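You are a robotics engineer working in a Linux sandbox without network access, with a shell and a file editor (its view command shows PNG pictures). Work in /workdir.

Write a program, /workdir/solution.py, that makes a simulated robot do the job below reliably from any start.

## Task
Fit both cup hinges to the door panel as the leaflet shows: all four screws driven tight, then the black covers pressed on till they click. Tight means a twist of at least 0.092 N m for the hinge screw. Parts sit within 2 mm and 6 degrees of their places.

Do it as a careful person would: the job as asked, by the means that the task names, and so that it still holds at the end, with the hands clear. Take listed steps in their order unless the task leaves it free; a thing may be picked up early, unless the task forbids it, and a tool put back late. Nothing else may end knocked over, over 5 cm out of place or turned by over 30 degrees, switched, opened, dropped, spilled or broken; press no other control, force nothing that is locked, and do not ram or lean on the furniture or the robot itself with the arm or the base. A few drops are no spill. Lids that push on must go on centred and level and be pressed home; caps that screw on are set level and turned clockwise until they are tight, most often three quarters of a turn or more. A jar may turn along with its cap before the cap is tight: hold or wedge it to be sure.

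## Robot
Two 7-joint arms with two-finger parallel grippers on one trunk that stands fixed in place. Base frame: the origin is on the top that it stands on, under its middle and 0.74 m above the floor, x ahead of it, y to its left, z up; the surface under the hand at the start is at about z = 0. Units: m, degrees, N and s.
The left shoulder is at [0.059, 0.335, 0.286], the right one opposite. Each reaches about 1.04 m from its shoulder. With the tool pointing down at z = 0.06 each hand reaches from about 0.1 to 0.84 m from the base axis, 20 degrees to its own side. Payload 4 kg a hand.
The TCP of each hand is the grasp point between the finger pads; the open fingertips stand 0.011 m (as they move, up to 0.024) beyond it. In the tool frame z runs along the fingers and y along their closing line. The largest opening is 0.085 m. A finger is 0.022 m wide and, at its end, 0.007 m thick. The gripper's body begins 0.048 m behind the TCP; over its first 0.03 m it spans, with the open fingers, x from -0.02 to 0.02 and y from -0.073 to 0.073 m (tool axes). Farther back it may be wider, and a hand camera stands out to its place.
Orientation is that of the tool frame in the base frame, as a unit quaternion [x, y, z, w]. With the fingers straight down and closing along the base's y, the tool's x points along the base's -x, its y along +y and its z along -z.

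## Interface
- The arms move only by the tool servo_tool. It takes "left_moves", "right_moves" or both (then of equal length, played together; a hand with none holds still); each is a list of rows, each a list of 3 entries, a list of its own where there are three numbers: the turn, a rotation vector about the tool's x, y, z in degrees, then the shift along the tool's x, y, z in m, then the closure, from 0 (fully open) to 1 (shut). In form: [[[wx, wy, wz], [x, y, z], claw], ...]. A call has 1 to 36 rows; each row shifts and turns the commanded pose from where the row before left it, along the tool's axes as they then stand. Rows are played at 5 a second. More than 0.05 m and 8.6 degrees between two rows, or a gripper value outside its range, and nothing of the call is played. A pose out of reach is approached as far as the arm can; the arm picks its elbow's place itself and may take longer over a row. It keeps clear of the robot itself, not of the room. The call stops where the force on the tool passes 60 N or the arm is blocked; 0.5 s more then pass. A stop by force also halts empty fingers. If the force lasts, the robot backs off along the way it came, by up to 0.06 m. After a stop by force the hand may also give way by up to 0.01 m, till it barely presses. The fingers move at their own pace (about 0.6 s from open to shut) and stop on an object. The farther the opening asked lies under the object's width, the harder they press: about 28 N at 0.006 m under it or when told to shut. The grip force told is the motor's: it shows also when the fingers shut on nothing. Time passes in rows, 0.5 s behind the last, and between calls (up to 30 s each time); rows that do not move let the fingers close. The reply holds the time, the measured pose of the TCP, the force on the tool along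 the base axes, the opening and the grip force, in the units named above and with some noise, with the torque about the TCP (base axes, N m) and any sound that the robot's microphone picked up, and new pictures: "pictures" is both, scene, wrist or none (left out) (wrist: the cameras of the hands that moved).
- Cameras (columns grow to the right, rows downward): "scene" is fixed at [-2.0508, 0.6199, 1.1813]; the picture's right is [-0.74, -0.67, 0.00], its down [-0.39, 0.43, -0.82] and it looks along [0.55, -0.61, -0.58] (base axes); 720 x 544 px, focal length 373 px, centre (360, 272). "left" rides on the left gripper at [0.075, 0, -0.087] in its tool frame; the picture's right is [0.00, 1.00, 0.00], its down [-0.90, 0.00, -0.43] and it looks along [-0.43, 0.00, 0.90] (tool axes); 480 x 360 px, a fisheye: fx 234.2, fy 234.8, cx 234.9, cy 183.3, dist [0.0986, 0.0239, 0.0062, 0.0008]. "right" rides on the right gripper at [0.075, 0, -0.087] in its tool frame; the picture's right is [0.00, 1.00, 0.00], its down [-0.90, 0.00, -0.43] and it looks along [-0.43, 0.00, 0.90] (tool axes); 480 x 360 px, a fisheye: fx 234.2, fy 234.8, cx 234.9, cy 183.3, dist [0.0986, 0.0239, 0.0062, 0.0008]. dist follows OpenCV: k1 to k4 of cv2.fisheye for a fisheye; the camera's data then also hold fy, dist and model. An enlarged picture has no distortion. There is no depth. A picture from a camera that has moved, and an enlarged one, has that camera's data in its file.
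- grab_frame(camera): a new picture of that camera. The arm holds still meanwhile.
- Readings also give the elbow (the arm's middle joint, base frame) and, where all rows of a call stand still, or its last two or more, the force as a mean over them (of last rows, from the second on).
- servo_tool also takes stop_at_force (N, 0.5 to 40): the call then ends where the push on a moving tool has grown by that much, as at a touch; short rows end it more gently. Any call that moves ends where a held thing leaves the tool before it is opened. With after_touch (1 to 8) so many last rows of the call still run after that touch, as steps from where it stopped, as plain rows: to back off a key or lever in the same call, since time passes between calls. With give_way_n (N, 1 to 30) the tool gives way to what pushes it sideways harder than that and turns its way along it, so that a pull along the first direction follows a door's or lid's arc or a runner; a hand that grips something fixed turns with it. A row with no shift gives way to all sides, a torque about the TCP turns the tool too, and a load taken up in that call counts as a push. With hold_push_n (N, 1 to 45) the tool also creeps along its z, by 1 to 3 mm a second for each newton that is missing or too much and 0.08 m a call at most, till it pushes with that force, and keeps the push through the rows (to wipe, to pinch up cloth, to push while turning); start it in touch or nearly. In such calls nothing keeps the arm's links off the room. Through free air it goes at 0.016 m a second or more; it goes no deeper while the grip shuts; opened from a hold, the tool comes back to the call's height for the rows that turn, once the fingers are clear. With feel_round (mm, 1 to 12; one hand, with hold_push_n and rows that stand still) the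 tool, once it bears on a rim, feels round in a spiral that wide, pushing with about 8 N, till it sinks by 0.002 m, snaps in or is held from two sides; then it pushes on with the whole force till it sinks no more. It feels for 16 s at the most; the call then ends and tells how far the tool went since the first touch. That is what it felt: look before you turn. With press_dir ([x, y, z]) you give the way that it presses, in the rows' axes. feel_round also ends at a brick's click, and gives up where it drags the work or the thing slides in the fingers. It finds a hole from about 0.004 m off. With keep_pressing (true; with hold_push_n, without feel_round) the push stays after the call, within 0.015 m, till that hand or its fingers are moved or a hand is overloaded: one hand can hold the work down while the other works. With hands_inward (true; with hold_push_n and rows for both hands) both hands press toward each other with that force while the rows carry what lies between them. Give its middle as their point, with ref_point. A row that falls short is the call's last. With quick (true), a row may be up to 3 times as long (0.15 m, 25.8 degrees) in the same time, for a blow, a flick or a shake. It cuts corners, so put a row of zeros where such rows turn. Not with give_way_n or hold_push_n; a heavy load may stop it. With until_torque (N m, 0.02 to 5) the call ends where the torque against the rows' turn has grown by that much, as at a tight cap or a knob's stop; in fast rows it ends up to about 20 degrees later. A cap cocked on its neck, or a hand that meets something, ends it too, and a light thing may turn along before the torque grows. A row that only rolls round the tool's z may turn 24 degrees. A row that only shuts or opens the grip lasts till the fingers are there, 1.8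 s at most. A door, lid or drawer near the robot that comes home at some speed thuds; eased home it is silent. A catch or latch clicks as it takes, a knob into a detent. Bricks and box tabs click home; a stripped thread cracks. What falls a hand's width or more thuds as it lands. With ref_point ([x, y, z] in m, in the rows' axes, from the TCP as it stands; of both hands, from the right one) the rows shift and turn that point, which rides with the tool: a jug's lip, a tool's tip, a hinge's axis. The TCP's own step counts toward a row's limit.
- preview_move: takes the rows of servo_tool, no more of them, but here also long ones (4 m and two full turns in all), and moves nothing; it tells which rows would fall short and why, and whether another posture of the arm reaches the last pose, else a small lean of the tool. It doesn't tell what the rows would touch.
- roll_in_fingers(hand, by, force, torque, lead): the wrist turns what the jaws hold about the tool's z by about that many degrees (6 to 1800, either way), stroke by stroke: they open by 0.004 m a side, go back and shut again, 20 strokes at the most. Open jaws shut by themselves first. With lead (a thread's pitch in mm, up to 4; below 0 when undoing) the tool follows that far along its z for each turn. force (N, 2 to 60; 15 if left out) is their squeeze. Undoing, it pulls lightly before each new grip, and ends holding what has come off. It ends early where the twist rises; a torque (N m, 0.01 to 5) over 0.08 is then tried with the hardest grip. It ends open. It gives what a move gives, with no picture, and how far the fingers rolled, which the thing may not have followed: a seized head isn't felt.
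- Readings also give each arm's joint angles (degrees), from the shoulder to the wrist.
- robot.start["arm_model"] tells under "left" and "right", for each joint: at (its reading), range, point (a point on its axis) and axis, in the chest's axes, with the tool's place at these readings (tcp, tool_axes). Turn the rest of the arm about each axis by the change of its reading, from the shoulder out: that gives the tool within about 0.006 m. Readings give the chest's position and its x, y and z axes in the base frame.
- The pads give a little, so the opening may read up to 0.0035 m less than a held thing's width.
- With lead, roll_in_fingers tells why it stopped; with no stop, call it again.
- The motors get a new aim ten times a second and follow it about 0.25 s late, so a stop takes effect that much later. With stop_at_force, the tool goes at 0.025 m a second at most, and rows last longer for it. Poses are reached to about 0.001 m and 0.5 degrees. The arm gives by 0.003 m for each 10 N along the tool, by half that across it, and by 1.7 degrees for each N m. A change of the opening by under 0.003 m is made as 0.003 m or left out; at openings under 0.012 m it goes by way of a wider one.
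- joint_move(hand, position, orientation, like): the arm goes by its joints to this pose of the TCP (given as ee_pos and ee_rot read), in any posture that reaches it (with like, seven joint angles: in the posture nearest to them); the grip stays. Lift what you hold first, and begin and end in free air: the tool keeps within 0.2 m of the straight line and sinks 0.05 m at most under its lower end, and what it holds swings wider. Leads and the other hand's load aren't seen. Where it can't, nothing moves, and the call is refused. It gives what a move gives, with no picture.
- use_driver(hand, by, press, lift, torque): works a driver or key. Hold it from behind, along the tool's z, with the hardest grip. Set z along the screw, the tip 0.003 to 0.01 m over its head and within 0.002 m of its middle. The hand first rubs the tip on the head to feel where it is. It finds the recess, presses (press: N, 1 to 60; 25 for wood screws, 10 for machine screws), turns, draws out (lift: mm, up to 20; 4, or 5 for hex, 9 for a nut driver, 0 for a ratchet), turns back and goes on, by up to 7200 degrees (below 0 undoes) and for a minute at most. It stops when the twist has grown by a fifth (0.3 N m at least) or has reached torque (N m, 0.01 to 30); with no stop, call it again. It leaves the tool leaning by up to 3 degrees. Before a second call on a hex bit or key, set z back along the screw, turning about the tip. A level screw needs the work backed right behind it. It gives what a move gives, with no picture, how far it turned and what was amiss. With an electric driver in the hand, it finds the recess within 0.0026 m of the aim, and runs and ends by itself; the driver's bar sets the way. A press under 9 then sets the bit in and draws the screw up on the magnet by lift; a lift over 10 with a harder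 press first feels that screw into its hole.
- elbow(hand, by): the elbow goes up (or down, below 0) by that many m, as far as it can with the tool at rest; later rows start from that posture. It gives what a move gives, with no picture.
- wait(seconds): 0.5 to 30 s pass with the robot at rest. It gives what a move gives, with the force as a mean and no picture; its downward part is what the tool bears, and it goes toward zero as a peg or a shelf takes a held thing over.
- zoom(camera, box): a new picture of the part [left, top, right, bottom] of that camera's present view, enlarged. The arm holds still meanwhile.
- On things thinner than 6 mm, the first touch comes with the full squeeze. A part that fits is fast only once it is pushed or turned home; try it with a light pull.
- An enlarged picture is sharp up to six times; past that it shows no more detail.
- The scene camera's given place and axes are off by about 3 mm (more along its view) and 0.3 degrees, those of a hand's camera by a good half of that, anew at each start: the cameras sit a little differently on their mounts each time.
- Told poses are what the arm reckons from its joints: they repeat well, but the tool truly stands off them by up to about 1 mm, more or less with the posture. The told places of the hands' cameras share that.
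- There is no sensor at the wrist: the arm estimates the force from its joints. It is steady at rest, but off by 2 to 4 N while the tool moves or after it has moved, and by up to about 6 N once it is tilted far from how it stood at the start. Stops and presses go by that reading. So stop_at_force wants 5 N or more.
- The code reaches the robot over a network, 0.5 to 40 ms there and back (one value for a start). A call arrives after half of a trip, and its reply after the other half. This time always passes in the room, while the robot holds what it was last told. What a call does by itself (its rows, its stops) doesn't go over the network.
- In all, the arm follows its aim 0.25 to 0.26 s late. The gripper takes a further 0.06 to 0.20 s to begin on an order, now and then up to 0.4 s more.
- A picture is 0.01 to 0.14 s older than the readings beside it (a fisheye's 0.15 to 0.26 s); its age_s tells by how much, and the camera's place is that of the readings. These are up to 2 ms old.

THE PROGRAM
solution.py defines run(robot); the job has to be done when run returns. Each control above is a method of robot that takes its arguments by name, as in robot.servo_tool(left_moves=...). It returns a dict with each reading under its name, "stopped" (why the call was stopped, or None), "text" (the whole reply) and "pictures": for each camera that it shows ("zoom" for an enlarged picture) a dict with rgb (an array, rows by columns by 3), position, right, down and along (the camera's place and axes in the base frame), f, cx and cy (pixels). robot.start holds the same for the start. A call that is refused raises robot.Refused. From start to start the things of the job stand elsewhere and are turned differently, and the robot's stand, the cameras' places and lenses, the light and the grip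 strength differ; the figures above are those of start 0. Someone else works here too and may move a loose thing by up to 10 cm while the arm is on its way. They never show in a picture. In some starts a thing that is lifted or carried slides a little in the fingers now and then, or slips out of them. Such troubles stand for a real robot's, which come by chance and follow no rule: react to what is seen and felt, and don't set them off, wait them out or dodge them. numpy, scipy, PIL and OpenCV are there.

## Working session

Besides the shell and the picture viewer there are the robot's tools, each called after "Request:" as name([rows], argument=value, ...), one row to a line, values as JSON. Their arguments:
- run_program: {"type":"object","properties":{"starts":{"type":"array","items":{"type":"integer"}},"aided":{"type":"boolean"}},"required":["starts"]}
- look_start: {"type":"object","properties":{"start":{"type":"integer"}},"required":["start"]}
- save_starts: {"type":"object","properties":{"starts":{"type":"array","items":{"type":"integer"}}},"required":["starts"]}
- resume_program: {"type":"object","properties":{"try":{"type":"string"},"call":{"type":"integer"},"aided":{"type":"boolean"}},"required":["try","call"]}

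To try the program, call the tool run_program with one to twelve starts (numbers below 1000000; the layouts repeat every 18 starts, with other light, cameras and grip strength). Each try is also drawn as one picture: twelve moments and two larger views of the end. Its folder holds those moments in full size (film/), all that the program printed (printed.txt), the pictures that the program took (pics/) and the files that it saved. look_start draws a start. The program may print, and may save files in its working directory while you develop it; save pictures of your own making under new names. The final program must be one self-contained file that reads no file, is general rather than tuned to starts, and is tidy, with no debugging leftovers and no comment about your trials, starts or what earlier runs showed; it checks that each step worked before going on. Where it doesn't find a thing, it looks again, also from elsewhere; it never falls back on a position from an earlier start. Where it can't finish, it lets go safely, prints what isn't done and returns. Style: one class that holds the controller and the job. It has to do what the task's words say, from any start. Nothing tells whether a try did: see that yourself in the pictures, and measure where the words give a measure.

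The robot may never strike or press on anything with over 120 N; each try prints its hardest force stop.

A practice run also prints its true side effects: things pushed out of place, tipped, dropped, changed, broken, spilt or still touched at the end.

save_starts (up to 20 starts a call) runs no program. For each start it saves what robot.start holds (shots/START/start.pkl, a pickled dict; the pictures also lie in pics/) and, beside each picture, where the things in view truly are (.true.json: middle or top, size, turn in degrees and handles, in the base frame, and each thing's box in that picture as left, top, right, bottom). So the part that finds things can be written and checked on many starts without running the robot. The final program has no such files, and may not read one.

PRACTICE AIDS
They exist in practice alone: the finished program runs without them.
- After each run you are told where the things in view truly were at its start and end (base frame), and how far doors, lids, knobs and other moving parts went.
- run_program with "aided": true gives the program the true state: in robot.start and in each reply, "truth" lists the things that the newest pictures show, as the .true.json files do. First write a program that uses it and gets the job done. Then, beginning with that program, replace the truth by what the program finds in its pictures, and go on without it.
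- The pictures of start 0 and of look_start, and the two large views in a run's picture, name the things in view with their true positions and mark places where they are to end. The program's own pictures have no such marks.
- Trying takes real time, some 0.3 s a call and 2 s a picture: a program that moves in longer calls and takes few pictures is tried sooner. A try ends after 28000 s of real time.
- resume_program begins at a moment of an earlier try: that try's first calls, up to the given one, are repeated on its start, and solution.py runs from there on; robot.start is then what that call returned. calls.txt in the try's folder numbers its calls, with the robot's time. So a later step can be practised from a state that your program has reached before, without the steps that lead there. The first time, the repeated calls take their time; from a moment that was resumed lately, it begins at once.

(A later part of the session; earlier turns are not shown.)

```bash
cd /workdir && cat src/f_job.py | sed -n 500,982p
```

```text
        point, parts = seat[:3, 3], [(PANEL, np.eye(4))] + [(thing.model, thing.seat) for thing in self.fitted()]
        wide, near = [self.closeup(apply(self.panel.frame, point), size) for size in (0.09, 0.035)]
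        around, shifts = joined(parts, point, 0.12), grid((0.012, 0.012, 0), 1.5 * MM) - UP * self.panel.frame[2, 3]
        frame, _ = best_guess(around, shifted(self.panel.frame, shifts), [wide], 'xyZ', share=0)
        raised, _ = refine(around, frame, [wide], 'xyzZ', blurs=(2, 1, 1), share=0)
        frame = shifted(frame, (raised - frame)[:3, 3] * 0.4 * (abs(raised[2, 3]) < 3 * MM))  # depth shows poorly
        frame, score = refine(joined(parts, point, 0.036), frame, [near], 'xyZ', share=0.4)
        if score < 0.25:
            self.find_panel([self.panel.frame[:2, 3] + shift for shift in ((0, 0), (0, 0.1), (0, -0.1))])
            raise Trouble('the panel is not where it was seen')
        self.move_panel(frame)

    def locate_load(self):
        """Finds how the held thing sits in the fingers. Tells whether it is still held well."""
        load, model, tool = self.load, self.load.thing.model, self.tool()
        views = [self.closeup(apply(tool @ load.hold, point), size, self.pads()) for point, size in model.details]
        axes, spot = placed(yaw=tool_pose(tool)[3]), load.grasp.spot

        def swung(hold, angle):
            return tool @ placed(spot, pitch=angle) @ shifted(hold, -spot)

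        slides = grid((model.swing * 0.22 * MM, 0, 0), 1.5 * MM)[:, None] - np.outer(np.linspace(-0.4, 1, 71) * model.play, UP)
        guesses = [shifted(swung(load.taken, angle), apply(axes, slides.reshape(-1, 3)))
                   for angle in range(-model.swing, model.swing + 1, 7)]
        options = dict(views=views, freedom=model.freedom, blurs=(5, 3, 1.5), axes=axes, share=0)
        frame, score = best_fit([best_guess(model, np.vstack(guesses), **options), refine(model, tool @ load.hold, **options)])
        frame, score = best_fit([(frame, score)] + [refine(model, swung(inverse(tool) @ frame, angle), **options)
                                                    for angle in (-4, -2, 2, 4) if 'Y' in model.freedom])
        if score < model.sure:
            return False
        load.hold = inverse(tool) @ frame
        return alike(inverse(load.hold) @ placed(spot), inverse(load.taken) @ placed(spot), 0.6 * model.play + MM, max(model.swing, 8))

    def locate_screw(self, hole):
        """Tells whether a screw shows in a hole, and notes how deep it is in."""
        seat = self.flange(hole.cup, hole.y)
        mouth, depths = self.panel.frame @ seat, np.arange(-1.5, 11 if hole.driven else 1.5, 0.5) * MM
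        view = self.closeup(apply(mouth, UP * 8 * MM), 0.018)
        frame, score = best_guess(SCREW, shifted(mouth @ STANDING, -np.outer(depths, UP)), [view], 'xy',
                                  others=[(thing.model, thing.frame) for thing in (self.panel, hole.cup.hinge)])
        _, bare = best_guess(BARE_HOLE, shifted(mouth, grid((1.5 * MM, 1.5 * MM, 0), 0.5 * MM)), [view], 'xy')
        found = inverse(mouth) @ frame
        if score > max(0.12, 0.65 * bare) and np.linalg.norm(found[:2, 3]) < 2.5 * MM:
            hole.screw = hole.screw or self.add(SCREW, frame)
            self.fix(hole.screw, seat @ found)
        elif hole.screw:
            self.miss(hole.screw, frame[:3, 3])
            hole.screw = None
        return hole.screw is not None

    # ------------------------------------------------------------ taking and setting down

    def arrivals(self, hand, grasp_, hold, goals, boxes):
        """The options to bring a part, so held, to goals. A goal has the part's frame, a cost,
        and the shifts from there along which the tool comes in."""
        ways = np.array([[shifted(goal.frame @ inverse(hold), shift) for shift in goal.way] for goal in goals])
        spheres = np.vstack([hand_spheres(grasp_.width), hand_spheres(min(grasp_.width + 7 * MM, 0.085))])
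        costs = strain(self.arms[hand], ways, spheres, boxes)
        return [(goal, way[0], cost + goal.cost) for goal, way, cost in zip(goals, ways, costs) if cost < np.inf]

    def transfers(self, thing, frame, goals, final):
        """The options to take a thing from a frame and bring it to one of the goals."""
        model, boxes, options = thing.model, self.obstacles(thing), []
        all_boxes, screens = boxes + boxes_of([Item(model=model, frame=frame)]), self.screens(thing, self.stand)
        marks = apply(frame, [model.middle] + [np.zeros(3)] * (model is SCREW)) + UP * 2 * MM
        for grasp_, hand in product(model.grasps, HANDS):
            if final and not grasp_.final:
                continue
            tool, spread, shut = frame @ inverse(grasp_.hold), hand_spheres(grasp_.opening), hand_spheres(grasp_.width)
            swept = np.vstack([spread, shut] + [shut * [1, 0, 1, 1]] * (thing.misses < 3))  # nothing else between the pads
            way = np.array([shifted(tool, UP * model.hover * part) for part in (1, 0.5, 0)])
            cost = grasp_.cost + strain(self.arms[hand], way[None], swept, boxes)[0]
            if cost < np.inf:
                blind = any(screened(point, (way[0] @ self.mount[hand])[:3, 3], screens, 3 * MM) for point in marks)
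                laden = np.vstack([shut, load_spheres(model, grasp_.hold)])
                options += [Item(hand=hand, thing=thing, grasp=grasp_, goal=goal, blind=blind, cost=cost + 4 * blind + more,
                                 stops=[(way[0], spread, all_boxes), (entry, laden, boxes)])
                            for goal, entry, more in self.arrivals(hand, grasp_, grasp_.hold, goals(grasp_.hold), boxes)]
        return options

    def rests(self, model):
        """Goals that set a part down on a free place of the panel."""
        frames, boxes = [], self.obstacles(self.panel, self.stand)
        for x, y in product((-0.055, -0.01), (-0.09, 0, 0.09)):
            point = apply(self.panel.frame, (x, y, PANEL_TOP))
            if gaps(np.array([[*point, 0.04]]), boxes, 0)[0] > 0:
                frames += [placed(point, yaw) @ model.rest for yaw in range(0, 360, 30)]
        return [Item(frame=frame, cost=0, way=[UP * model.hover, UP * 2 * MM]) for frame in frames]

    def pick(self, model):
        """The loose part to take next; looks for one if none is known. A screw, a faint sighting
        and a part that couldn't be taken are looked at closely first."""
        for looks in range(12):
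            if self.missed_at:
                self.search([self.missed_at.pop()])
            if max(map(self.promise, self.loose(model)), default=0) < (0.14 if looks % 4 == 3 else 0.03):
                self.search(self.survey_spots())
            if not self.loose(model) or self.late():
                break
            thing = max(self.loose(model), key=self.promise)
            if thing.examined or thing.certain and not (model is SCREW or thing.misses):
                return thing
            thing.score *= 0.8
            self.look_at(apply(thing.frame, model.middle), (0.16, 0.19, 0.24), 17, range(0, 360, 30))
            if self.locate(thing):
                return thing
        raise Trouble(f'no loose {model.name} was found')

    def relay(self, thing, goals=None):
        """The option to move a thing onto the panel, so that it lies well for the goals, if any."""
        rests = self.rests(thing.model)
        for rest in rests if goals else ():
            rest.cost = min((option.cost + (wrap(tool_pose(option.stops[1][0])[3] - tool_pose(option.stops[0][0])[3]) / 120) ** 2
                             for option in self.transfers(thing, rest.frame, goals, True)), default=np.inf)
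        rests = [rest for rest in rests if rest.cost < np.inf]
        return self.plan(self.transfers(thing, thing.frame, lambda hold: rests, False)) if rests else None

    def make_room(self, thing):
        """The option to move a loose part that hems a thing in."""
        near = [other for model in (HINGE, COVER) for other in self.loose(model)
                if other is not thing and difference(other.frame, thing.frame)[0] < 0.1]
        return near and self.relay(min(near, key=lambda other: difference(other.frame, thing.frame)[0]))

    def shove(self, screw):
        """Makes a screw lie better: one that stands on end is pushed over with a pad, any other is
        pinched as it lies and dragged into the open. Tells whether a way for that was found."""
        upright, middle, boxes = on_end(screw.frame), apply(screw.frame, SCREW.middle), self.obstacles(screw)
        height = bottom(SCREW, screw.frame) + pad_end(0.009) + (11 if upright else 1.2) * MM
        spheres, options = np.vstack([hand_spheres(0.028), hand_spheres(0.009) * [1, 0, 1, 1]]), []
        for hand, yaw, aside, side in product(HANDS, range(0, 360, 10), (0, 3, -3, 6, -6, 8.5, -8.5), (-1, 1)):
            frame = tool_frames([*middle[:2], height, yaw, 0]) @ placed((aside * MM, 0, 0))
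            stroke = side * 0.025 * frame[:3, int(upright)]
            way = shifted(frame, [UP * 0.03, 0 * UP, stroke / 2, stroke])
            free = gaps(np.array([[*middle + stroke, 0]]), boxes, 0)[0]
            cost = (strain(self.arms[hand], way[None], spheres, boxes)[0] + (aside / 6) ** 2
                    + 4 * max(1 - free / 0.03, 0) + 2 * self.on_rim(middle + stroke, 0.015))
            options += [Item(hand=hand, cost=cost, way=way, stops=[(way[0], spheres, boxes)])] * bool(cost < np.inf)
        option = self.plan(options)
        if option:
            screw.moves, screw.misses, screw.examined = screw.moves + 1, screw.misses + 1, False
            self.use(option.hand)
            self.grip(0.028)
            self.travel(option.way[0])
            self.dead_ends.append(option.way[0])
            self.settle(shifted(option.way[1], UP * 0.022), np.zeros(3), 0.5 * MM)
            if not self.feel(-0.022, step=3 * MM):
                self.grip(0.028 if upright else 0)
                self.slide(option.way[3], 3 * MM, stop_at_force=10)
                screw.frame = shifted(screw.frame, (self.tool() - option.way[1])[:3, 3] * [1, 1, 0])
                self.grip(0.028)
            self.rise(0.03)
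        return option is not None

    def fetch(self, model, goals):
        """Takes up a part so that it can be brought to one of the goals. Where it lies badly for
        that, it is first set down on the panel in a better way."""
        for _ in range(5):
            if self.load:
                return
            thing = self.driver if model is DRIVER else self.pick(model)
            option = direct = self.plan(self.transfers(thing, thing.frame, goals, True))
            if model is not DRIVER and not (direct and direct.total < 5 + 2 * thing.moves):
                option = self.relay(thing, goals) or direct
            if model is not DRIVER and (not option or thing.misses % 3 == 2):
                option = self.make_room(thing) or option
            awkward = not option or option.total > 9 + 2 * thing.moves or thing.misses % 4 == 3
            if model is SCREW and (awkward or on_end(thing.frame)) and self.shove(thing):
                continue
            if not option:
                thing.misses, thing.examined = thing.misses + 1, False
                break
            if self.take(option) and option is not direct:
                option.thing.moves += 1
                self.set_down([option.goal])
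        if not self.load:
            raise Trouble(f'no way to take the {model.name} was found')

    def take(self, option):
        """Takes up a thing, unless a close look shows that it lies otherwise than was thought."""
        thing, grasp_, model, planned = option.thing, option.grasp, option.thing.model, option.thing.frame
        self.use(option.hand)
        self.grip(min(grasp_.opening, self.reading('opening')))
        self.travel(option.stops[0][0])
        self.grip(grasp_.opening)
        there = self.locate_driver() if model is DRIVER else option.blind and thing.examined or self.locate(thing)
        if not there or not alike(planned, thing.frame, 0.01, 12):
            return False
        target = thing.frame @ inverse(grasp_.hold)
        self.settle(shifted(target, UP * model.hover * (0.4 if model is SCREW else 0.9)), grasp_.spot, MM)
        self.feel(target[2, 3] + 2 * MM - self.tool()[2, 3], step=3 * MM)
        if self.tool()[2, 3] < target[2, 3] + 4 * MM:
            lower = min(thing.misses, 2) * 0.7 * MM
            self.settle(shifted(target, -UP * lower), grasp_.spot, (0.35 if model is SCREW else 0.8) * MM)
            hold = shifted(grasp_.hold, (apply(inverse(self.tool()) @ target, grasp_.spot) - grasp_.spot) * [1, 0, 1])
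            self.grip(0)
            if abs(self.reading('opening') - grasp_.width) < 2.5 * MM:
                self.load, thing.misses = Item(thing=thing, grasp=grasp_, taken=hold, hold=hold, misses=0), 0
                self.rise(model.hover, 0.008)
                return True
            self.grip(grasp_.opening)
        thing.misses, thing.examined = thing.misses + 1, not option.blind
        self.dead_ends.append(option.stops[0][0])
        self.rise(target[2, 3] + model.hover - self.tool()[2, 3])
        raise Trouble(f'the fingers did not get hold of the {model.name}')

    def bring(self, goals):
        """Carries the load to where the way in to the best of the goals begins. Gives that goal."""
        load, boxes, spheres = self.load, self.obstacles(), self.spheres(self.hand)
        option = self.plan([Item(hand=self.hand, goal=goal, cost=cost, stops=[(entry, spheres, boxes)])
                            for goal, entry, cost in self.arrivals(self.hand, load.grasp, load.hold, goals, boxes)])
        if option is None:
            self.dead_ends.append(self.tool())
            load.misses += 2
            raise Trouble(f'no way to bring the {load.thing.model.name} was found')
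        self.travel(option.stops[0][0])
        return option.goal

    def present(self, model, goals):
        """Fetches a part, brings it to one of the goals and makes sure how it is held. Gives the goal."""
        if self.load and not (self.load.thing.model.name == model.name and self.load.grasp.final):
            self.put_aside()
        self.fetch(model, goals)
        goal, planned = self.bring(goals(self.load.hold)), self.load.hold
        if not self.locate_load():
            self.put_aside()
            raise Trouble(f'the {model.name} did not sit well in the fingers')
        return goal if difference(planned, self.load.hold)[1] < 6 else self.bring(goals(self.load.hold))

    def height_over(self, frame, point=np.zeros(3)):
        return (apply(self.tool() @ self.load.hold, point) - apply(frame, point))[2]

    def hover(self, frame, height, point=np.zeros(3), tolerance=0.5 * MM):
        """Brings the load over a frame and down to a height, with its given point precisely in place.
        After setbacks it aims a little aside. Tells whether it got there without a touch."""
        aside = self.dice.uniform(-1, 1, 3) * [1, 1, 0] * min(self.setbacks, 4) * 0.25 * MM
        target = shifted(frame @ inverse(self.load.hold), aside + UP * height)
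        self.slide(shifted(target, UP * max(self.height_over(frame, point) - height, 0)), 0.012)
        if self.feel(height - self.height_over(frame, point)):
            return False
        self.settle(target, apply(self.load.hold, point), tolerance)
        return True

    def insert(self, frame, height, slack, tolerance, point=np.zeros(3), force=6):
        """Lowers the load from a height into its frame. If it stops short by more than the slack,
        it is lifted clear again."""
        if self.hover(frame, height, point, tolerance):
            self.feel(-height - 4 * MM, force, min(height / 6, 2 * MM))
        if self.height_over(frame, point) > slack:
            self.load.misses += 1
            self.rise(height + 0.01, 4 * MM)
            raise Trouble(f'the {self.load.thing.model.name} did not go in')

    def snapped(self):
        """Whether something was heard to snap on, and not to pop off again."""
        return self.sounds.rfind('snap') > self.sounds.rfind('pop')

    def press(self, force):
        """Pushes down until something snaps on or the push has a force, and then takes the push off."""
        for _ in range(16):
            if not self.snapped() and self.reading('force')[2] < force:
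                self.rise(-1.5 * MM)
        self.rise(max(self.reading('force')[2] - 3, 0) * 0.33 * MM)

    def release(self, spare, height):
        """Opens the fingers by so much and lifts them off. Gives the thing."""
        load, self.load = self.load, None
        load.thing.frame = self.tool() @ load.hold
        self.grip(load.grasp.width + spare)
        self.rise(height, 6 * MM)
        return load.thing

    def set_down(self, goals):
        goal, model = self.bring(goals), self.load.thing.model
        if self.hover(goal.frame, 4 * MM, tolerance=MM):
            self.feel(-(4.5 if model is SCREW else 8) * MM, 6, MM)
        vars(self.release(0.012, model.hover)).update(frame=goal.frame, examined=False)

    def put_aside(self):
        """Sets the load down on the panel or where it came from; the driver goes into its block."""
        thing = self.load.thing
        if thing is self.driver:
            self.return_driver()
        else:
            self.set_down(self.rests(thing.model) + [Item(frame=thing.frame, cost=2, way=[UP * thing.model.hover, UP * 2 * MM])])

    # ------------------------------------------------------------ the steps of the job

    def fit_hinge(self, cup):
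        def goals(hold):
            frame = self.panel.frame @ cup.seat
            aside = (frame @ inverse(hold))[:3, 1] * (0.06 if abs(hold[1, 1]) > 0.7 else 0.045)
            return [Item(frame=frame, cost=0, way=[side * aside + UP * 0.06, UP * 0.06, UP * 0.03, UP * 0]) for side in (-1, 1)]

        self.present(HINGE, goals)
        self.locate_panel(cup.seat @ placed(UP * (PANEL_TOP - CUP_FLOOR)))
        seat = self.panel.frame @ cup.seat
        self.insert(seat, PANEL_TOP - CUP_FLOOR + 3 * MM, 4 * MM, 0.55 * MM, force=8)
        hinge = self.release(0.02, HINGE.hover)
        view = self.closeup(apply(seat, UP * HINGE.level), HINGE.size)
        frame, score = best_fit(refine(HINGE, turned(seat, yaw) @ LEAN, [view], blurs=(5, 3, 1.5),
                                       others=[(PANEL, self.panel.frame)]) for yaw in (-6, 0, 6))
        hinge.model, hinge.frame = HINGE, frame
        if score < HINGE.sure or not alike(frame, seat @ LEAN, 3 * MM, 1.5 + 0.2 * self.setbacks):
            raise Trouble('the hinge does not sit true in its cup')
        cup.hinge, cup.seat = hinge, turned(cup.seat, wrap(heading(frame[:3, 0]) - heading(seat[:3, 0])))
        self.fix(hinge, cup.seat @ LEAN)

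    def stand_screw(self, hole):
        seat = self.flange(hole.cup, hole.y)

        def goals(hold):
            frames = [(turned(self.panel.frame @ seat @ STANDING, yaw), yaw) for yaw in range(-150, 181, 30)]
            return [Item(frame=frame, cost=(yaw / 120) ** 2, yaw=yaw,
                         way=[side * frame[:3, 1] * 0.03 + UP * 0.025, UP * 0.025, UP * 0])
                    for frame, yaw in frames for side in (-1, 1)]

        if hole.tried and not self.load:
            self.look_at(self.mouth(hole) + UP * 8 * MM, (0.18, 0.22), 12, range(0, 360, 30), (-30, 30))
            self.locate_panel(seat)
            if self.locate_screw(hole):
                return
            hole.tried = self.locate(self.add(SCREW, placed(self.mouth(hole)) @ SCREW.rest, certain=False))
        goal = self.present(SCREW, goals)
        entry, hole.tried = self.tool(), True
        self.locate_panel(seat)
        frame = turned(self.panel.frame @ seat @ STANDING, goal.yaw) @ placed(SCREW_AIMS[self.load.misses % len(SCREW_AIMS)])
        self.insert(frame, 4.7 * MM, 1.7 * MM, 0.25 * MM, SCREW_TIP, 5)
        hole.screw = self.release(7 * MM, 0.025)
        self.slide(entry, 0.012)
        self.fix(hole.screw, seat @ STANDING)
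        self.locate_panel(seat)
        if not self.locate_screw(hole):
            raise Trouble('the screw did not stay in its hole')

    def drive_screw(self, hole):
        seat = self.flange(hole.cup, hole.y)

        def goals(hold):
            frames = [turned(self.panel.frame @ hole.screw.seat, yaw) for yaw in range(0, 360, 30)]
            return [Item(frame=frame, cost=0.5 * (1 + (frame @ inverse(hold))[0, 0]),
                         way=[UP * 0.035 - (frame @ inverse(hold))[:3, 0] * 0.018, UP * 0.012, -UP * 0.012])
                    for frame in frames]

        yaw = heading(self.present(DRIVER, goals).frame[:3, 0])
        self.dead_ends.append(self.tool())  # another try is to come from another side
        self.locate_panel(seat)
        if not self.locate_screw(hole):
            raise Trouble('the screw is no longer in its hole')
        head = apply(hole.screw.frame, UP * 2.1 * MM)
        if not self.hover(placed(head, yaw), 7 * MM):
            self.rise(0.01)
            raise Trouble('the driver touched something on its way down')
        self.sounds, hole.driven = '', True
        self.call('use_driver', hand=self.hand, by=7200, press=12, lift=5, torque=0.13)
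        deepest, clicked = self.tool(), 'click' in self.sounds
        self.withdraw()
        self.locate_load()
        if not clicked or (deepest @ self.load.hold)[2, 3] > (self.panel.frame @ seat @ DRIVEN)[2, 3] + 2 * MM:
            raise Trouble('the screw was not driven home')
        hole.tight = True
        self.fix(hole.screw, seat @ DRIVEN)
        self.fix(hole.cup.hinge, hole.cup.seat)

    def withdraw(self):
        """Eases the bit out of the screw, so that it doesn't lift the panel."""
        for _ in range(5):
            self.rise(2 * MM, MM)
        self.rise(0.03, 0.005)

    def return_driver(self):
        home = self.block.frame @ DRIVER.rest
        aside = -(home @ inverse(self.load.hold))[:3, 0] * 0.025
        self.bring([Item(frame=home, cost=0, way=[aside + UP * 0.1, UP * 0.08, UP * 0])])
        self.locate_load()
        frame, score = match(BLOCK, self.block.frame, self.closeup(apply(self.block.frame, UP * BLOCK.level), BLOCK.size), 0.02)
        if score < BLOCK.sure:
            spots = [self.block.frame[:2, 3] + shift for shift in ((0, 0), (-0.08, 0), (0, -0.08))]
            self.block.frame = self.find(BLOCK, spots, BLOCK.level, 2 * MM, 0.3)[0]
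            raise Trouble('the tool block is not where it was seen')
        self.block.frame = frame
        self.insert(frame @ DRIVER.rest, 0.07, 6 * MM, 0.6 * MM, force=10)
        self.release(0.03, 0.06)
        self.move_block(frame)

    def fit_cover(self, cup):
        seat = self.flange(cup)

        def goals(hold):
            frame = self.panel.frame @ seat
            back = -frame[:3, 0] * 0.012
            return [Item(frame=turned(frame, yaw), yaw=yaw, cost=0.5 * (1 + (turned(frame, yaw) @ inverse(hold))[0, 0]),
                         way=[back + UP * 0.075, back + UP * 0.02, UP * 0.011, UP * 0]) for yaw in (0, 180)]

        for sighting in self.loose(SCREW):
            self.things.remove(sighting)
        goal = self.present(COVER, goals)
        self.locate_panel(seat)
        frame = turned(self.panel.frame @ seat @ placed(COVER_AIMS[cup.presses % len(COVER_AIMS)]), goal.yaw)
        self.slide(shifted(frame @ inverse(self.load.hold), goal.way[1]), 0.012)
        self.insert(frame, 4 * MM, 3.5 * MM, 0.3 * MM)
        self.hover(frame, self.height_over(frame), tolerance=0.3 * MM)
        cup.presses, self.sounds = cup.presses + 1, ''
        self.press(25)
        cover = self.release(0.019, 0.025)
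        cover.frame = shifted(frame, UP * 1.5 * MM)
        if not self.snapped():
            self.press_from_above()
        self.feel(0.06, 15, 6 * MM)
        if not self.snapped():
            raise Trouble('the cover did not click')
        cup.cover = cover
        self.fix(cover, seat)

    def press_from_above(self):
        """Presses on a cover with the fingertips; between the pads it slides under a hard push."""
        self.grip(0.046)
        self.feel(-0.02, 6, 2 * MM)
        self.press(32)

    def wake(self):
        """Lifts both hands clear, parks them, and calibrates their cameras."""
        for self.hand in HANDS:
            x, _, z = self.tool()[:3, 3]
            self.rise(max(0.33 - z, 0), 0.03)
            self.slide(shifted(self.tool(), (min(0.45 - x, 0), 0, 0)), 0.03)
        for self.hand in HANDS[::-1]:
            self.parked = False
            self.park()
            self.calibrate()
        self.awake = True

    def steps_left(self):
        """What remains to do, in its order, as (description, method, arguments)."""
        steps = [] if self.awake else [('get the arms ready', self.wake, ())]
        steps += [] if self.driver else [('find the panel and the parts', self.survey, ())]
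        steps += [(f'fit {cup.name}', self.fit_hinge, (cup,)) for cup in self.cups if not cup.hinge]
        standing = [(f'set {hole.name}', self.stand_screw, (hole,)) for hole in self.holes if not hole.screw]
        driving = [(f'tighten {hole.name}', self.drive_screw, (hole,)) for hole in self.holes if not hole.tight]
        if self.load and self.load.thing is self.driver and (standing or not driving):
            steps.append(('put the driver back', self.return_driver, ()))
        return steps + standing + driving + [(f'press the cover on {cup.name}', self.fit_cover, (cup,))
                                             for cup in self.cups if not cup.cover]

    def let_go(self):
        """Sets the load down right where it is, by touch, and lifts the hand clear."""
        self.feel(-self.tool()[2, 3])
        self.miss(self.release(0.015, 0.08), self.tool()[:3, 3])

    def start_afresh(self, for_good=False):
        """Frees the hand and takes the arm back to its plain posture. The driver, which can't stand
        by itself, is only let go of outside its block at the very end."""
        if self.load:
            self.attempt('put the load aside', self.put_aside)
        if self.load and (for_good or self.load.thing is not self.driver):
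            self.let_go()
        if not self.load:
            self.park()

    def attempt(self, description, step, arguments=()):
        try:
            step(*arguments)
        except Trouble as trouble:
            print(f'Trying to {description}: {trouble}.')
            return False
        return True

    def run(self):
        for _ in range(120):
            if not self.steps_left() or self.setbacks > 15 or self.late():
                break
            if self.attempt(*self.steps_left()[0]):
                self.setbacks, self.dead_ends = 0, []
            else:
                self.setbacks += 1
                if self.setbacks % 4 == 0 or self.load and self.load.misses >= 3:
                    self.attempt('start afresh', self.start_afresh)
        self.attempt('clear the hands', self.start_afresh, (True,))
        for description, _, _ in self.steps_left():
            print(f'Not done: {description}.')


def run(robot):
    HingeFitter(robot).run()
```

```bash
cd /workdir && cat src/a_geometry.py src/b_camera.py src/c_shapes.py
```

```text
"""Fits two cup hinges, four screws and two covers to a door panel."""
from contextlib import suppress
from functools import lru_cache
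from itertools import groupby, product
from types import SimpleNamespace

import cv2
import numpy as np
from scipy import ndimage, optimize, spatial
from scipy.spatial.transform import Rotation

HANDS = ('left', 'right')
SIDE = {'left': 1.0, 'right': -1.0}
UP = np.array([0.0, 0.0, 1.0])
MM = 0.001
TIME_LIMIT = 5000  # seconds, after which no further step is begun


class Item(SimpleNamespace):
    """A plain record that equals only itself."""
    __eq__, __ne__, __hash__ = object.__eq__, object.__ne__, object.__hash__


class Trouble(Exception):
    """A step went wrong; it may be tried again."""


# ---------------------------------------------------------------- geometry

def unit(v):
    return v / np.maximum(np.linalg.norm(v, axis=-1, keepdims=True), 1e-12)


def wrap(angle):
    return (angle + 180.0) % 360.0 - 180.0


def heading(v):
    return np.degrees(np.arctan2(v[..., 1], v[..., 0]))


def direction(angle):
    return np.array([np.cos(np.radians(angle)), np.sin(np.radians(angle)), 0.0])


def placed(position=(0, 0, 0), yaw=0.0, pitch=0.0, roll=0.0):
    """The 4 x 4 frame at a position, turned about z, then its own y, then its own x."""
    frame = np.eye(4)
    frame[:3, :3] = Rotation.from_euler('ZYX', [yaw, pitch, roll], degrees=True).as_matrix()
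    frame[:3, 3] = position
    return frame


def inverse(frame):
    return np.linalg.inv(frame)


def apply(frame, points):
    return np.asarray(points) @ frame[:3, :3].T + frame[:3, 3]


def shifted(frame, shift):
    """The frame moved by a shift; rows of shifts give rows of frames."""
    step = np.zeros(np.shape(shift)[:-1] + (4, 4))
    step[..., :3, 3] = shift
    return frame + step


def turned(frame, yaw):
    """The frame turned about the upright line through its origin."""
    return placed(frame[:3, 3], yaw) @ shifted(frame, -frame[:3, 3])


def difference(first, second):
    """The distance and the angle between two frames."""
    step = inverse(first) @ second
    return np.linalg.norm(step[:3, 3]), np.degrees(Rotation.from_matrix(step[:3, :3]).magnitude())


def alike(first, second, distance, angle):
    """Whether two frames differ by less than a distance and an angle."""
    return max(np.divide(difference(first, second), (distance, angle))) < 1


def between(first, second, step, turn=7.5):
    """Frames in even steps from after the first up to the second."""
    distance, angle = difference(first, second)
    twist = Rotation.from_matrix(second[:3, :3] @ first[:3, :3].T).as_rotvec()
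    parts = np.linspace(0, 1, int(max(distance / step, angle / turn)) + 2)[1:, None]
    frames = first + parts[..., None] * (second - first)
    frames[:, :3, :3] = Rotation.from_rotvec(parts * twist).as_matrix() @ first[:3, :3]
    return list(frames)


def tool_frames(poses):
    """Frames of tool poses (x, y, z, yaw, pitch). At zero yaw and pitch the fingers point down
    and close along y, and the camera is on the -x side; a positive pitch lifts the camera."""
    poses = np.asarray(poses, float)
    yaw, pitch = np.radians(poses[..., 3]), np.radians(poses[..., 4])
    cy, sy, cp, sp = np.cos(yaw), np.sin(yaw), np.cos(pitch), np.sin(pitch)
    frames = np.zeros(poses.shape[:-1] + (4, 4))
    frames[..., :3, 0] = np.stack([-cy * cp, -sy * cp, sp], -1)
    frames[..., :3, 1] = np.stack([-sy, cy, 0 * cy], -1)
    frames[..., :3, 2] = np.stack([-cy * sp, -sy * sp, -cp], -1)
    frames[..., :3, 3] = poses[..., :3]
    frames[..., 3, 3] = 1
    return frames


def tool_pose(frame):
    """The pose (x, y, z, yaw, pitch) nearest to a tool frame."""
    yaw = heading(frame[:3, 1]) - 90
    pitch = np.degrees(np.arctan2(frame[2, 0], -frame[2, 2]))
    return np.array([*frame[:3, 3], wrap(yaw), pitch])


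# ---------------------------------------------------------------- arm model

def arm_model(start, hand):
    told, chest = start['arm_model'][hand], np.array(start['chest position'])
    axes = np.array(start['chest axes'])
    tool = np.eye(4)
    tool[:3, :3] = (np.array(told['tool_axes']) @ axes).T
    tool[:3, 3] = np.array(told['tcp']) @ axes + chest
    points = np.array(told['point']) @ axes + chest
    lengths = np.linalg.norm(np.diff([*points[1::2], tool[:3, 3]], axis=0), axis=1)
    return Item(at=np.radians(told['at']), limits=np.radians(told['range']), points=points, tool=tool,
                axes=unit(np.array(told['axis']) @ axes), shoulder=points[1], lengths=lengths)


def forward(arm, joints):
    """Tool frames, Jacobians and joint places for rows of joint angles."""
    turn, shift = np.tile(np.eye(3), (len(joints), 1, 1)), np.zeros((len(joints), 3))
    places, axes = [], []
    for point, axis, angle in zip(arm.points, arm.axes, (joints - arm.at).T):
        places.append(turn @ point + shift)
        axes.append(turn @ axis)
        cross = np.cross(np.eye(3), axis)
        angle = angle[:, None, None]
        turn = turn @ (np.eye(3) + np.sin(angle) * cross + (1 - np.cos(angle)) * (cross @ cross))
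        shift = places[-1] - turn @ point
    frames = np.tile(np.eye(4), (len(joints), 1, 1))
    frames[:, :3, :3] = turn @ arm.tool[:3, :3]
    frames[:, :3, 3] = turn @ arm.tool[:3, 3] + shift
    places, axes = np.stack(places, 1), np.stack(axes, 1)
    sweep = np.cross(axes, frames[:, None, :3, 3] - places)
    return frames, np.concatenate([sweep, axes], 2).transpose(0, 2, 1), places


def follow(arm, joints, frames):
    """Predicts how the servo takes the arm along paths (path, step, 4, 4).
    Gives the joint angles, the joint places and the miss at every step."""
    angles, places, misses = [], [], []
    for aim in frames.transpose(1, 0, 2, 3):
        for _ in range(2):
            now, jacobian, place = forward(arm, joints)
            twist = 0.5 * np.cross(now[:, :3, :3], aim[:, :3, :3], axis=1).sum(2)
            error = np.concatenate([aim[:, :3, 3] - now[:, :3, 3], twist], 1)
            square = jacobian @ jacobian.transpose(0, 2, 1) + 1e-4 * np.eye(6)
            step = jacobian.transpose(0, 2, 1) @ np.linalg.solve(square, error[..., None])
            joints = joints + np.clip(step[..., 0], -0.5, 0.5)
        angles.append(joints)
        places.append(place)
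        misses.append(np.linalg.norm(error[:, :3], axis=1))
    return np.stack(angles, 1), np.stack(places, 1), np.stack(misses, 1)


# ---------------------------------------------------------------- pictures

def lens_pixels(lens, slopes):
    """Pixels at which a camera shows the directions (x / z, y / z)."""
    if lens.dist is not None:
        radius = np.maximum(np.linalg.norm(slopes, axis=-1, keepdims=True), 1e-9)
        angle = np.arctan(radius)
        slopes = slopes * angle * np.polyval([*lens.dist[::-1], 1], angle ** 2) / radius
    return slopes * lens.focus + lens.centre


def project(view, points):
    local = (points - view.frame[:3, 3]) @ view.frame[:3, :3]
    return lens_pixels(view, local[..., :2] / np.maximum(local[..., 2:], 1e-4))


def told_camera(picture):
    frame = placed(picture['position'])
    frame[:3, :3] = np.array([picture['right'], picture['down'], picture['along']]).T
    return frame


def as_view(picture, frame, in_front=()):
    """A picture with its lens and the frame of its camera. The pixels that the models in front,
    given as (model, frame), take up are marked as blind."""
    view = Item(rgb=np.ascontiguousarray(picture['rgb'], np.uint8), frame=frame,
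                focus=np.array([picture['f'], picture.get('fy', picture['f'])]),
                centre=np.array([picture['cx'], picture['cy']]), dist=picture.get('dist'), fields={})
    view.blind = np.zeros(view.rgb.shape[:2], np.uint8)
    for model, place in in_front:
        for corners in model.corners:
            pixels = np.clip(project(view, apply(place, corners)), -2e4, 2e4)
            cv2.fillConvexPoly(view.blind, cv2.convexHull(pixels.astype(np.int32)), 1)
    view.blind = cv2.dilate(view.blind, np.ones((11, 11), np.uint8))
    return view

# ---------------------------------------------------------------- shapes (sizes in mm)

def rectangle(length, width, x=0.0, y=0.0):
    return np.array([[-1, -1], [1, -1], [1, 1], [-1, 1]]) * [length / 2, width / 2] + [x, y]


def circle(diameter, x=0.0, y=0.0, corners=32):
    angles = np.arange(corners) * 2 * np.pi / corners
    return np.stack([np.cos(angles), np.sin(angles)], 1) * diameter / 2 + [x, y]


def at_height(outline, z):
    return np.column_stack([outline, np.full(len(outline), z)]) * MM


def solid(*layers):
    """The convex body round layers (outline, z): its faces, and its edges with their two normals."""
    corners = np.vstack([at_height(*layer) for layer in layers])
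    hull = spatial.ConvexHull(corners)
    normals = hull.equations[:, :3]
    edges = [(*corners[np.delete(face, k)], normals[i], normals[j], normals[i] @ normals[j] < 0.8)
             for i, face in enumerate(hull.simplices) for k, j in enumerate(hull.neighbors[i])
             if j > i and normals[i] @ normals[j] < 0.9999]
    return Item(faces=np.unique(hull.equations.round(7), axis=0), edges=edges, weight=1.0, corners=corners)


def prism(outline, low, top):
    return solid((outline, low), (outline, top))


def loop(corners, normal=UP, weight=1.0):
    """A closed line, seen from the side that the normal points to."""
    edges = [(a, b, normal, normal, True) for a, b in zip(corners, np.roll(corners, 1, 0))]
    return Item(faces=None, edges=edges, weight=weight)


def line(outline, z, weight=1.0):
    """A closed line on an upward face, such as the rim of a hole."""
    return loop(at_height(outline, z), UP, weight)


def sheet(width, foot, top, normal=UP):
    """The rim of a standing rectangle whose lower and upper edges run along y at (x, z)."""
    return loop(np.array([[x, side * width / 2, z] for (x, z), side in
                          ((foot, -1), (foot, 1), (top, 1), (top, -1))]) * MM, normal)


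def thread(diameter, low, top, pitch, weight):
    """The ridges of a thread, as far as they face the eye."""
    turns = np.arange(0, (top - low) / pitch, 1 / 12)
    normals = np.array([direction(360 * turn) for turn in turns])
    corners = (normals * diameter / 2 + UP * (low + pitch * turns[:, None])) * MM
    edges = [(a, b, n, m, True) for a, b, n, m in zip(corners, corners[1:], normals, normals[1:])]
    return Item(faces=None, edges=edges, weight=weight)


def facets(diameter, low, top, weight):
    """Lines up a round wall, for the edges between its flats."""
    normals = [direction(angle) for angle in range(0, 360, 20)]
    edges = [(*[(n * diameter / 2 + UP * z) * MM for z in (low, top)], n, n, True) for n in normals]
    return Item(faces=None, edges=edges, weight=weight)


def shape(spacing, *pieces, boxes=(), name='', share=0.7, **traits):
    """A model: points along all edges of the pieces to match, and boxes to keep clear of."""
    samples, solids = [], [piece for piece in pieces if piece.faces is not None]
    for piece in pieces:
        for a, b, first, second, sharp in piece.edges:
            count = int(np.ceil(np.linalg.norm(b - a) / (spacing * MM)))
            samples += [(a + (b - a) * (k + 0.5) / count, (b - a) / count, first, second, sharp,
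                         piece.weight) for k in range(count)]
    points, steps, first, second, sharp, weights = map(np.array, zip(*samples))
    return Item(points=points, steps=steps, normals=(first, second), sharp=sharp, weights=weights,
                bodies=[piece.faces for piece in solids], corners=[piece.corners for piece in solids],
                middle=(points.min(0) + points.max(0)) / 2, name=name, share=share, **traits,
                boxes=extents(*boxes) or [(piece.corners.min(0), piece.corners.max(0)) for piece in solids])


def lying(model, pitch, middle, **traits):
    """The same part at rest on another side, with its middle over the origin and in its level."""
    rest = placed(pitch=pitch)
    centre, lowest = apply(rest, np.array(middle) * MM), apply(rest, model.points)[:, 2].min()
    rest[:3, 3] = -centre[0], -centre[1], -lowest
    return Item(**{**vars(model), 'rest': rest, 'level': centre[2] - lowest, 'coarse': model, **traits})


def extents(*ranges):
    """Boxes, as their low and high corners, from their ranges in x, y and z."""
    return [np.reshape(numbers, (3, 2)).T * MM for numbers in ranges]


def room(*ranges):
    """A model that is only kept clear of."""
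    return Item(name='', boxes=extents(*ranges))


def pad_end(opening):
    """How far the fingertips stand beyond the TCP; they swing on links."""
    return np.sqrt((57.49 * MM) ** 2 - (opening / 2 - 5.5 * MM) ** 2) - 33 * MM


@lru_cache(None)
def fingers(millimetres):
    """The model of both finger pads, in the tool's frame, at an opening."""
    end, angles = pad_end(millimetres * MM) / MM, np.radians(np.linspace(0, 90, 5))
    profile = [(side * (6.5 + 4.5 * np.cos(angle)), end - 4.5 + 4.5 * np.sin(angle))
               for side in (-1, 1) for angle in angles] + [(-11, end - 37.5), (11, end - 37.5)]
    return shape(1, *[solid(*[([(x, side * (millimetres / 2 + y)) for y in layer], z) for x, z in profile])
                      for side in (-1, 1) for layer in ((0.15, 1.75), (1.75, 6.85))])


PANEL_TOP, CUP_FLOOR = 18 * MM, 6.5 * MM
CUPS = [(77.5, -85.0), (77.5, 85.0)]
FLANGE_X, HOLES_Y, POST_X = -9.5, (-22.5, 22.5), 10.0
PANEL = shape(2, prism(rectangle(200, 300), 0, 18), *[line(circle(35.4, x, y), 18, 2) for x, y in CUPS],
              *[line(circle(4.3, x + FLANGE_X, y + dy, 16), 18, 4) for x, y in CUPS for dy in HOLES_Y],
              name='panel')

# A loose thing has its frame at rest on a support. It is searched for in a level over that support,
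# with a grain and in turns; a picture of its size shows it, and from an agreement of sure on it counts.
FOOT = [solid((circle(34.6), 0.5), (circle(35), 11.1)), line(circle(32.4), 11.1),
        prism(rectangle(17, 59.8, FLANGE_X), 11.5, 13.1),
        *[line(circle(5.7, FLANGE_X, y, 16), 13.1, 3) for y in HOLES_Y]]
POST = rectangle(12.7, 16.9, POST_X)
SPOTS = [loop(np.insert(circle(7.5, 0, z, 16), 0, 3.65, axis=1) * MM, direction(180)) for z in (40, 60.5)]
HINGE = shape(1, *FOOT, *SPOTS, solid((POST, 20.5), (POST, 74.3), (rectangle(11.2, 15.4, POST_X), 75)),
              name='hinge', rest=np.eye(4), level=13 * MM, grain=0.7 * MM, turns=range(0, 360, 6),
              size=0.055, sure=0.27, coarse=shape(1, *FOOT))
COVER = shape(1, solid((rectangle(23, 66), 0), (rectangle(23, 66), 8.5), (rectangle(20, 63), 10)),
              name='cover', rest=np.eye(4), level=8 * MM, grain=0.7 * MM, turns=range(-90, 90, 5),
              size=0.05, sure=0.27)
SCREW = shape(0.4, solid((circle(8.9), -2.1), (circle(8.9), 0.8), (circle(7.1), 2.1)), line(circle(6.0), 2.1),
              solid((circle(4.6), -2.1), (circle(4.6), -13.3), (circle(3.8), -14.4)),
              thread(4.8, -13.3, -3.1, 0.5, 0.25), facets(8.95, -2.1, 0.8, 0.5),
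              name='screw', rest=placed((6 * MM, 0, 4.4 * MM), pitch=79), level=4 * MM, grain=0.15 * MM,
              turns=range(0, 360, 10), size=0.026, sure=0.08, share=1)

CROSS = np.array([[x * a - y * b, x * b + y * a] for a, b in ((1, 0), (0, 1), (-1, 0), (0, -1))
                  for x, y in ((5.1, -1), (5.1, 1), (1, 1))])
HANDLE = solid(*[(np.vstack([circle(diameter, x, y, 12) for x, y in rectangle(32, 32)]), 167 + side * half)
                 for diameter, half in ((10, 48), (8.7, 50.5), (5, 52.3), (0.5, 53)) for side in (-1, 1)])
DRIVER = shape(1.5, HANDLE, line(CROSS, 220, 3), prism(circle(24), 86, 114), prism(circle(6.2), 16, 86),
               solid((circle(1), 0), (circle(5), 6), (circle(5), 16)),
               *[sheet(26, (21 * side, 124), (21 * side, 190), np.array([side, 0, 0])) for side in (-1, 1)],
               name='driver', rest=placed(UP * 6 * MM), level=0.226, grain=0.6 * MM, turns=range(-45, 46, 5),
               size=0.07, sure=0.2)
BLOCK = shape(2, prism(rectangle(105, 70), 0, 70), line(circle(11), 70, 3),
              name='tool block', rest=np.eye(4), level=0.07, grain=MM, turns=range(-45, 46, 5), size=0.085, sure=0.2)

# Until it is screwed down, a hinge hangs on its flange and leans in the cup.
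LEAN = placed((-MM, 0, 11.5 * MM), pitch=3) @ placed((MM, 0, -11.5 * MM))
STANDING, DRIVEN, SCREW_TIP = placed(UP * 13.3 * MM), placed(UP * 3.7 * MM), -UP * 14.4 * MM
BARE_HOLE = shape(0.4, line(circle(5.7), 1.6), line(circle(4.3), 0))
UPRIGHT_SCREWS = [lying(SCREW, pitch, (0, 0, z), turns=[0]) for pitch, z in ((0, 2.1), (180, -2.1))]
LEANING_SCREWS = [lying(SCREW, pitch, SCREW_TIP / MM, sunk=sunk * MM) for pitch, sunk in ((32, 2), (46, 0.5), (60, 0))]

SCREW_BLOCK = shape(4, line(rectangle(40, 136), 16), *[line(circle(5, 0, y, 6), 16) for y in (-48, -16, 16, 48)],
                    boxes=[(-21, 21, -69, 69, 0, 16)])
LEAFLET = shape(12, sheet(420, (0, 0), (0, 327)), boxes=[(-2, 200, -213, 213, 0, 329), (-20, 0, -213, 213, 90, 329)])
RACK = shape(8, sheet(193, (90, 13), (84, 155)),
             *[line(rectangle(5, length, 54 - 36 * k), 52) for k, length in enumerate((188, 188, 117, 117, 117))],
             boxes=[(-110, 110, -63, 63, 0, 53), (12, 60, -98, 98, 0, 53), (80, 95, -101, 101, 0, 157)])
HAND_TOOLS = room((-190, 30, 58, 102, 0, 33))
WALL = room((0, 500, -2000, 2000, 0, 1500))
UNSEEN = room((-500, 1500, -2000, 0, 0, 268))
UPPER_ARM = room(*[(-a, a, -b, b, 230, 750) for a, b in ((82, 34), (34, 82), (62, 62))])
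STAND = room((-1000, 1500, -2000, 2000, -100, 0), (-120, 74, -30, 30, 82, 102), (-42, 42, -33, 33, 0, 82),
             (-16, 16, -16, 16, 0, 250), (-28, 28, -28, 28, 250, 900),
             *[(x - a, x + a, y - b, y + b, 0, top) for x, y, top in ((0, 0, 50), (60, 330, 340), (60, -330, 340))
               for a, b in ((51, 20), (20, 51), (38, 38))])
```

```bash
cd /workdir && ls runs | tail -30; cat res.py | head -40; cat lg.sh; cat dev/log.py
```

```text
041_start131
041_start132
041_start133
041_start134
041_start135
042_start132
043_start136
043_start137
043_start138
043_start139
043_start140
043_start141
043_start142
043_start143
043_start144
043_start145
043_start146
043_start147
044_start148
044_start149
044_start150
044_start151
044_start152
044_start153
044_start154
044_start155
044_start156
044_start157
044_start158
044_start159
# res.py RUNPREFIX : troubles per run
import sys,glob,re,collections
for d in sorted(glob.glob('/workdir/runs/'+sys.argv[1]+'*')):
    L=open(d+'/log.txt').read().split('\n'); out=[]
    for l in L:
        if '!! TROUBLE' in l or 'Traceback' in l or '!! preview' in l or 'press_from_above' in l: out.append(l.split()[0].split('.')[0]+':'+re.sub(r'.*(TROUBLE in|!!|>) ?','',l).replace('the ','')[:48])
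    print(d[-10:],L[-2].split()[0],'FALSE',sum('FALSE from locate' in l for l in L),'grip',max(map(float,re.findall(r'grip ([\d.]+)',' '.join(L))),default=0),'|',' | '.join(out[:14]),'...%d'%len(out) if len(out)>14 else '')
#!/bin/bash
# lg.sh RUN [from] [to] : condensed log
f=$(ls -d /workdir/runs/$1*|head -1)/log.txt
grep -v -E 'thing SCREW.* 0\.0[0-9] ' $f | grep -v -e 'thing PANEL' -e 'thing LEAF' -e 'thing RACK' -e 'thing SCREW_B' -e 'thing BLOCK' -e 'thing DRIVER' -e ' view ' -e 'look_at' -e ' choose ' -e '> release' -e '> locate' -e 'refine PANEL' -e 'sweep' -e '> park' -e '\* elbow' -e '> fetch' -e '> bring' -e '> take' -e '> withdraw' -e '\* servo_tool stop:  heard: None' -e ' text ' | awk -v a=${2:-0} -v b=${3:-99999} '$1>=a && $1<=b' | sed -e 's/stopped in row/row/; s/the force on the tool changed by as much as was asked; the//; s/heard: None//; s/turned None//; s/  */ /g; s/ from (.*//; s/ T \[.*//; s/\* servo_tool stop: row . of .*(/* (/' | cut -c1-${W:-170}


# ======== development harness (not part of the final program)
import pickle, time, functools, traceback, os
_LOG = open('log.txt', 'w'); _T0 = time.time(); _J = [None]; _N = [0, 0]
TIME_LIMIT = 2600
HINGE1, HINGE2, HINGE3, HINGE4, HINGE5, HINGE6 = HINGES[1:]
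def _w(*a):
    t = _J[0].state.get('time', 0) if _J[0] else 0
    _LOG.write('%6.1f c%-4d ' % (t, _N[0]) + ' '.join(str(x) for x in a) + '\n'); _LOG.flush()
def _d(f): return '(%.1f %.1f %.1f|%.1f %.1f %.1f)' % (*(f[:3, 3] * 1000), *Rotation.from_matrix(f[:3, :3]).as_euler('ZYX', degrees=True))
def _p(f): return '(%.1f %.1f %.1f|%.0f %.0f)' % (*(f[:3, 3] * 1000), *tool_pose(f)[3:])
def _name(m): return next((k for k, v in globals().items() if v is m and k.isupper()), 'joined')
_CTX = []; _QUIET = ('grip', 'choose', 'feel', 'hover', 'travel', 'insert', 'note')
def _wrap(name):
    f = getattr(HingeFitter, name)
    @functools.wraps(f)
    def g(self, *a, **k):
        _J[0] = self; _CTX.append(name); t = time.time()
        if name not in _QUIET: _w('>' * len(_CTX), name, self.hand[0], *[getattr(x, 'name', '') for x in a if isinstance(x, Item)])
        try: r = f(self, *a, **k)
        except Trouble as e:
            if not hasattr(e, 'said'): e.said = 1; _w('!! TROUBLE in', name, ':', e)
            raise
        finally: _CTX.pop()
        if name == 'choose': _w('   choose', len(a[0]), 'finite', sum(o.cost < np.inf for o in a[0]), '->', r and (r.hand, round(r.total, 2), [_p(s[0]) for s in r.stops]), '%.1fs' % (time.time() - t))
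        if name == 'travel': _w('   at', self.hand[0], _p(self.tool()), 'J', self.reading('joint angles').round().astype(int).tolist())
        if name in ('feel', 'hover'): _w('  ', name, r, _p(self.tool()), 'F', self.reading('force').tolist(), 'load', self.load and _d(self.tool() @ self.load.hold))
        if name in ('take', 'locate_load') and self.load: _w('   hold', r, _d(self.load.hold), 'off', _d(inverse(self.load.grasp.hold) @ self.load.hold), 'open', self.reading('opening'), 'grip', self.state.get(self.hand + '_finger_force'))
        if name in ('locate', 'locate_driver', 'locate_screw', 'locate_load', 'take') and not r: _w('!! FALSE from', name)
        if name == 'locate_screw' and r: _w('   screw seat', _d(inverse(self.flange(a[0].cup, a[0].y)) @ a[0].screw.seat))
        if name == 'grip' and a[0] == 0: _w('   shut to', self.reading('opening'), _p(self.tool()))
        if name == 'calibrate': _w('   mount', _d(self.mount[self.hand]))
        if name == 'find_parts':
            for th in self.things[3:]:
                if th.model.name: _w('    thing', _name(th.model), _d(th.frame), round(float(th.score), 2), '?' * (not th.certain), 'fitted' * (th.seat is not None))
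        return r
    setattr(HingeFitter, name, g)
for _n in '''grip calibrate park travel choose feel hover insert look_at find find_furnishings find_parts survey search locate locate_driver locate_panel locate_load locate_screw
 fetch shove take bring set_down put_aside fit_hinge stand_screw drive_screw withdraw return_driver fit_cover release start_afresh let_go press press_from_above'''.split(): _wrap(_n)
_call0 = HingeFitter.call
def _call(self, name, **k):
    _J[0] = self; r = _call0(self, name, **k); _N[0] += 1
    if name in ('zoom', 'grab_frame'):
        pic = r['pictures']['zoom' if name == 'zoom' else k['camera']]
        _N[1] += 1; tr = [t for t in r.get('truth', []) or []]
        rec = dict(n=_N[1], call=_N[0], ctx=list(_CTX), hand=self.hand, tool=self.tool(), opening=float(self.reading('opening')), cam=self.tool() @ self.mount[self.hand], truth=tr,
                   pic={**pic, 'rgb': cv2.imencode('.jpg', np.ascontiguousarray(np.asarray(pic['rgb'], np.uint8)[..., ::-1]), [cv2.IMWRITE_JPEG_QUALITY, 97, cv2.IMWRITE_JPEG_SAMPLING_FACTOR, cv2.IMWRITE_JPEG_SAMPLING_FACTOR_444])[1]},
                   hold=self.load and self.load.hold.copy(), load=self.load and _name(self.load.thing.model), things=[(_name(t.model), t.frame.copy(), None if t.seat is None else t.seat.copy()) for t in self.things])
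        with open('views.pk', 'ab') as f: pickle.dump(rec, f)
        if _CTX and _CTX[-1] not in ('survey', 'search', 'calibrate', 'find'):
            _w('   view', _N[1], [(t['name'].split()[-1], *[round(c * 1000) for c in t['centre']], t.get('yaw'), t.get('tilt')) for t in tr if any(s in t['name'] for s in ('hinge screw', 'cup hinge', 'cover', 'laminated', 'tool block')) or t['name'] == 'electric cross screwdriver'] if tr else '')
    elif name == 'preview_move':
        if f'{self.hand} hand would fall short' in r: _w('!! preview', r['text'][:200].replace('\n', ' '))
    elif r.get('stopped') or r.get('heard') or name not in ('servo_tool', 'wait') or (_CTX and _CTX[-1] in ('withdraw', 'press')):
        _w('   *', name, 'stop:', (r.get('stopped') or '')[:90], 'heard:', r.get('heard'), 'turned', r.get('turned'), _p(self.tool()), 'F', self.reading('force').tolist(), 'T', self.reading('wrist_torque').tolist(), 'open', self.reading('opening'))
        if name == 'use_driver': _w('   text', r['text'][:100].replace('\n', ' '), {a: b for a, b in r.items() if not a.startswith(('left', 'right', 'chest', 'text', 'pictures', 'truth'))})
    return r
HingeFitter.call = _call
_DEPTH = [0]
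def _wrapf(name):
    f = globals()[name]
    def g(*a, **k):
        _DEPTH[0] += 1
        try: r = f(*a, **k)
        finally: _DEPTH[0] -= 1
        if not _DEPTH[0] and _CTX and _CTX[-1] not in ('find_parts',) and r[0] is not None:
            m = _name(a[0]) if isinstance(a[0], Item) else 'ORANGE'
            _w('   fit', 'v%d' % _N[1], name, m, _d(r[0]), '%.2f' % r[1], 'from', _d(a[1]) if isinstance(a[1], np.ndarray) and a[1].shape == (4, 4) else '')
            with open('fits.pk', 'ab') as o: pickle.dump(dict(n=_N[1], ctx=list(_CTX), model=m, frame=r[0], score=r[1], guess=a[1] if isinstance(a[1], np.ndarray) else None), o)
        return r
    globals()[name] = g
for _n in ('refine', 'match', 'sweep', 'orange_handle', 'best_guess', 'match_askew', 'leaning_screw'): _wrapf(_n)
_glitter0 = glitter
def glitter(*a):
    r = _glitter0(*a); _w('   glitter %.3f' % r); return r
_run0 = run
def run(robot):
    try: _run0(robot)
    except Exception: _w(traceback.format_exc()); print(traceback.format_exc()[-120:])
    _w('END real', round(time.time() - _T0), 'cpu', round(time.process_time()))
    print('sim', _J[0].state.get('time'), 'real', round(time.time() - _T0), 'calls', _N)
```

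```bash
cd /workdir && python res.py 044 2>&1 | cut -c1-200 | head -120
```

```text
4_start148 882.5 FALSE 0 grip 29.4 |  
4_start149 1290.4 FALSE 3 grip 27.6 | 55:find_furnishings : not all that stands round pan | 293:insert : screw did not go in | 313:insert : screw did not go in | 338:insert : screw did not go in | 434
4_start150 1016.6 FALSE 1 grip 39.3 |  
4_start151 1123.7 FALSE 1 grip 44.6 | 339:travel : screw slipped out of fingers 
4_start152 1103.3 FALSE 2 grip 44.5 | 449:travel : screw slipped out of fingers | 521:insert : screw did not go in | 920:insert : driver did not go in 
4_start153 1064.1 FALSE 3 grip 38.4 | 128:fit_hinge : hinge did not sit well in fingers | 243:travel : screw slipped out of fingers | 511:insert : screw did not go in 
4_start154 1065.6 FALSE 0 grip 29.4 |  
4_start155 1108.6 FALSE 0 grip 33.4 | 109:take : fingers did not get hold of hinge | 177:take : fingers did not get hold of hinge | 194:take : hinge slipped out of fingers | 1032:travel : cover slippe
4_start156 1265.8 FALSE 0 grip 40.3 | 107:take : hinge slipped out of fingers | 630:travel : screw slipped out of fingers | 710:fetch : no way to take screw was found | 805:travel : screw slipped out 
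4_start157 952.0 FALSE 1 grip 33.4 | 151:travel : hinge slipped out of fingers 
4_start158 914.9 FALSE 0 grip 45.4 |  
4_start159 1084.0 FALSE 0 grip 29.5 |  
```

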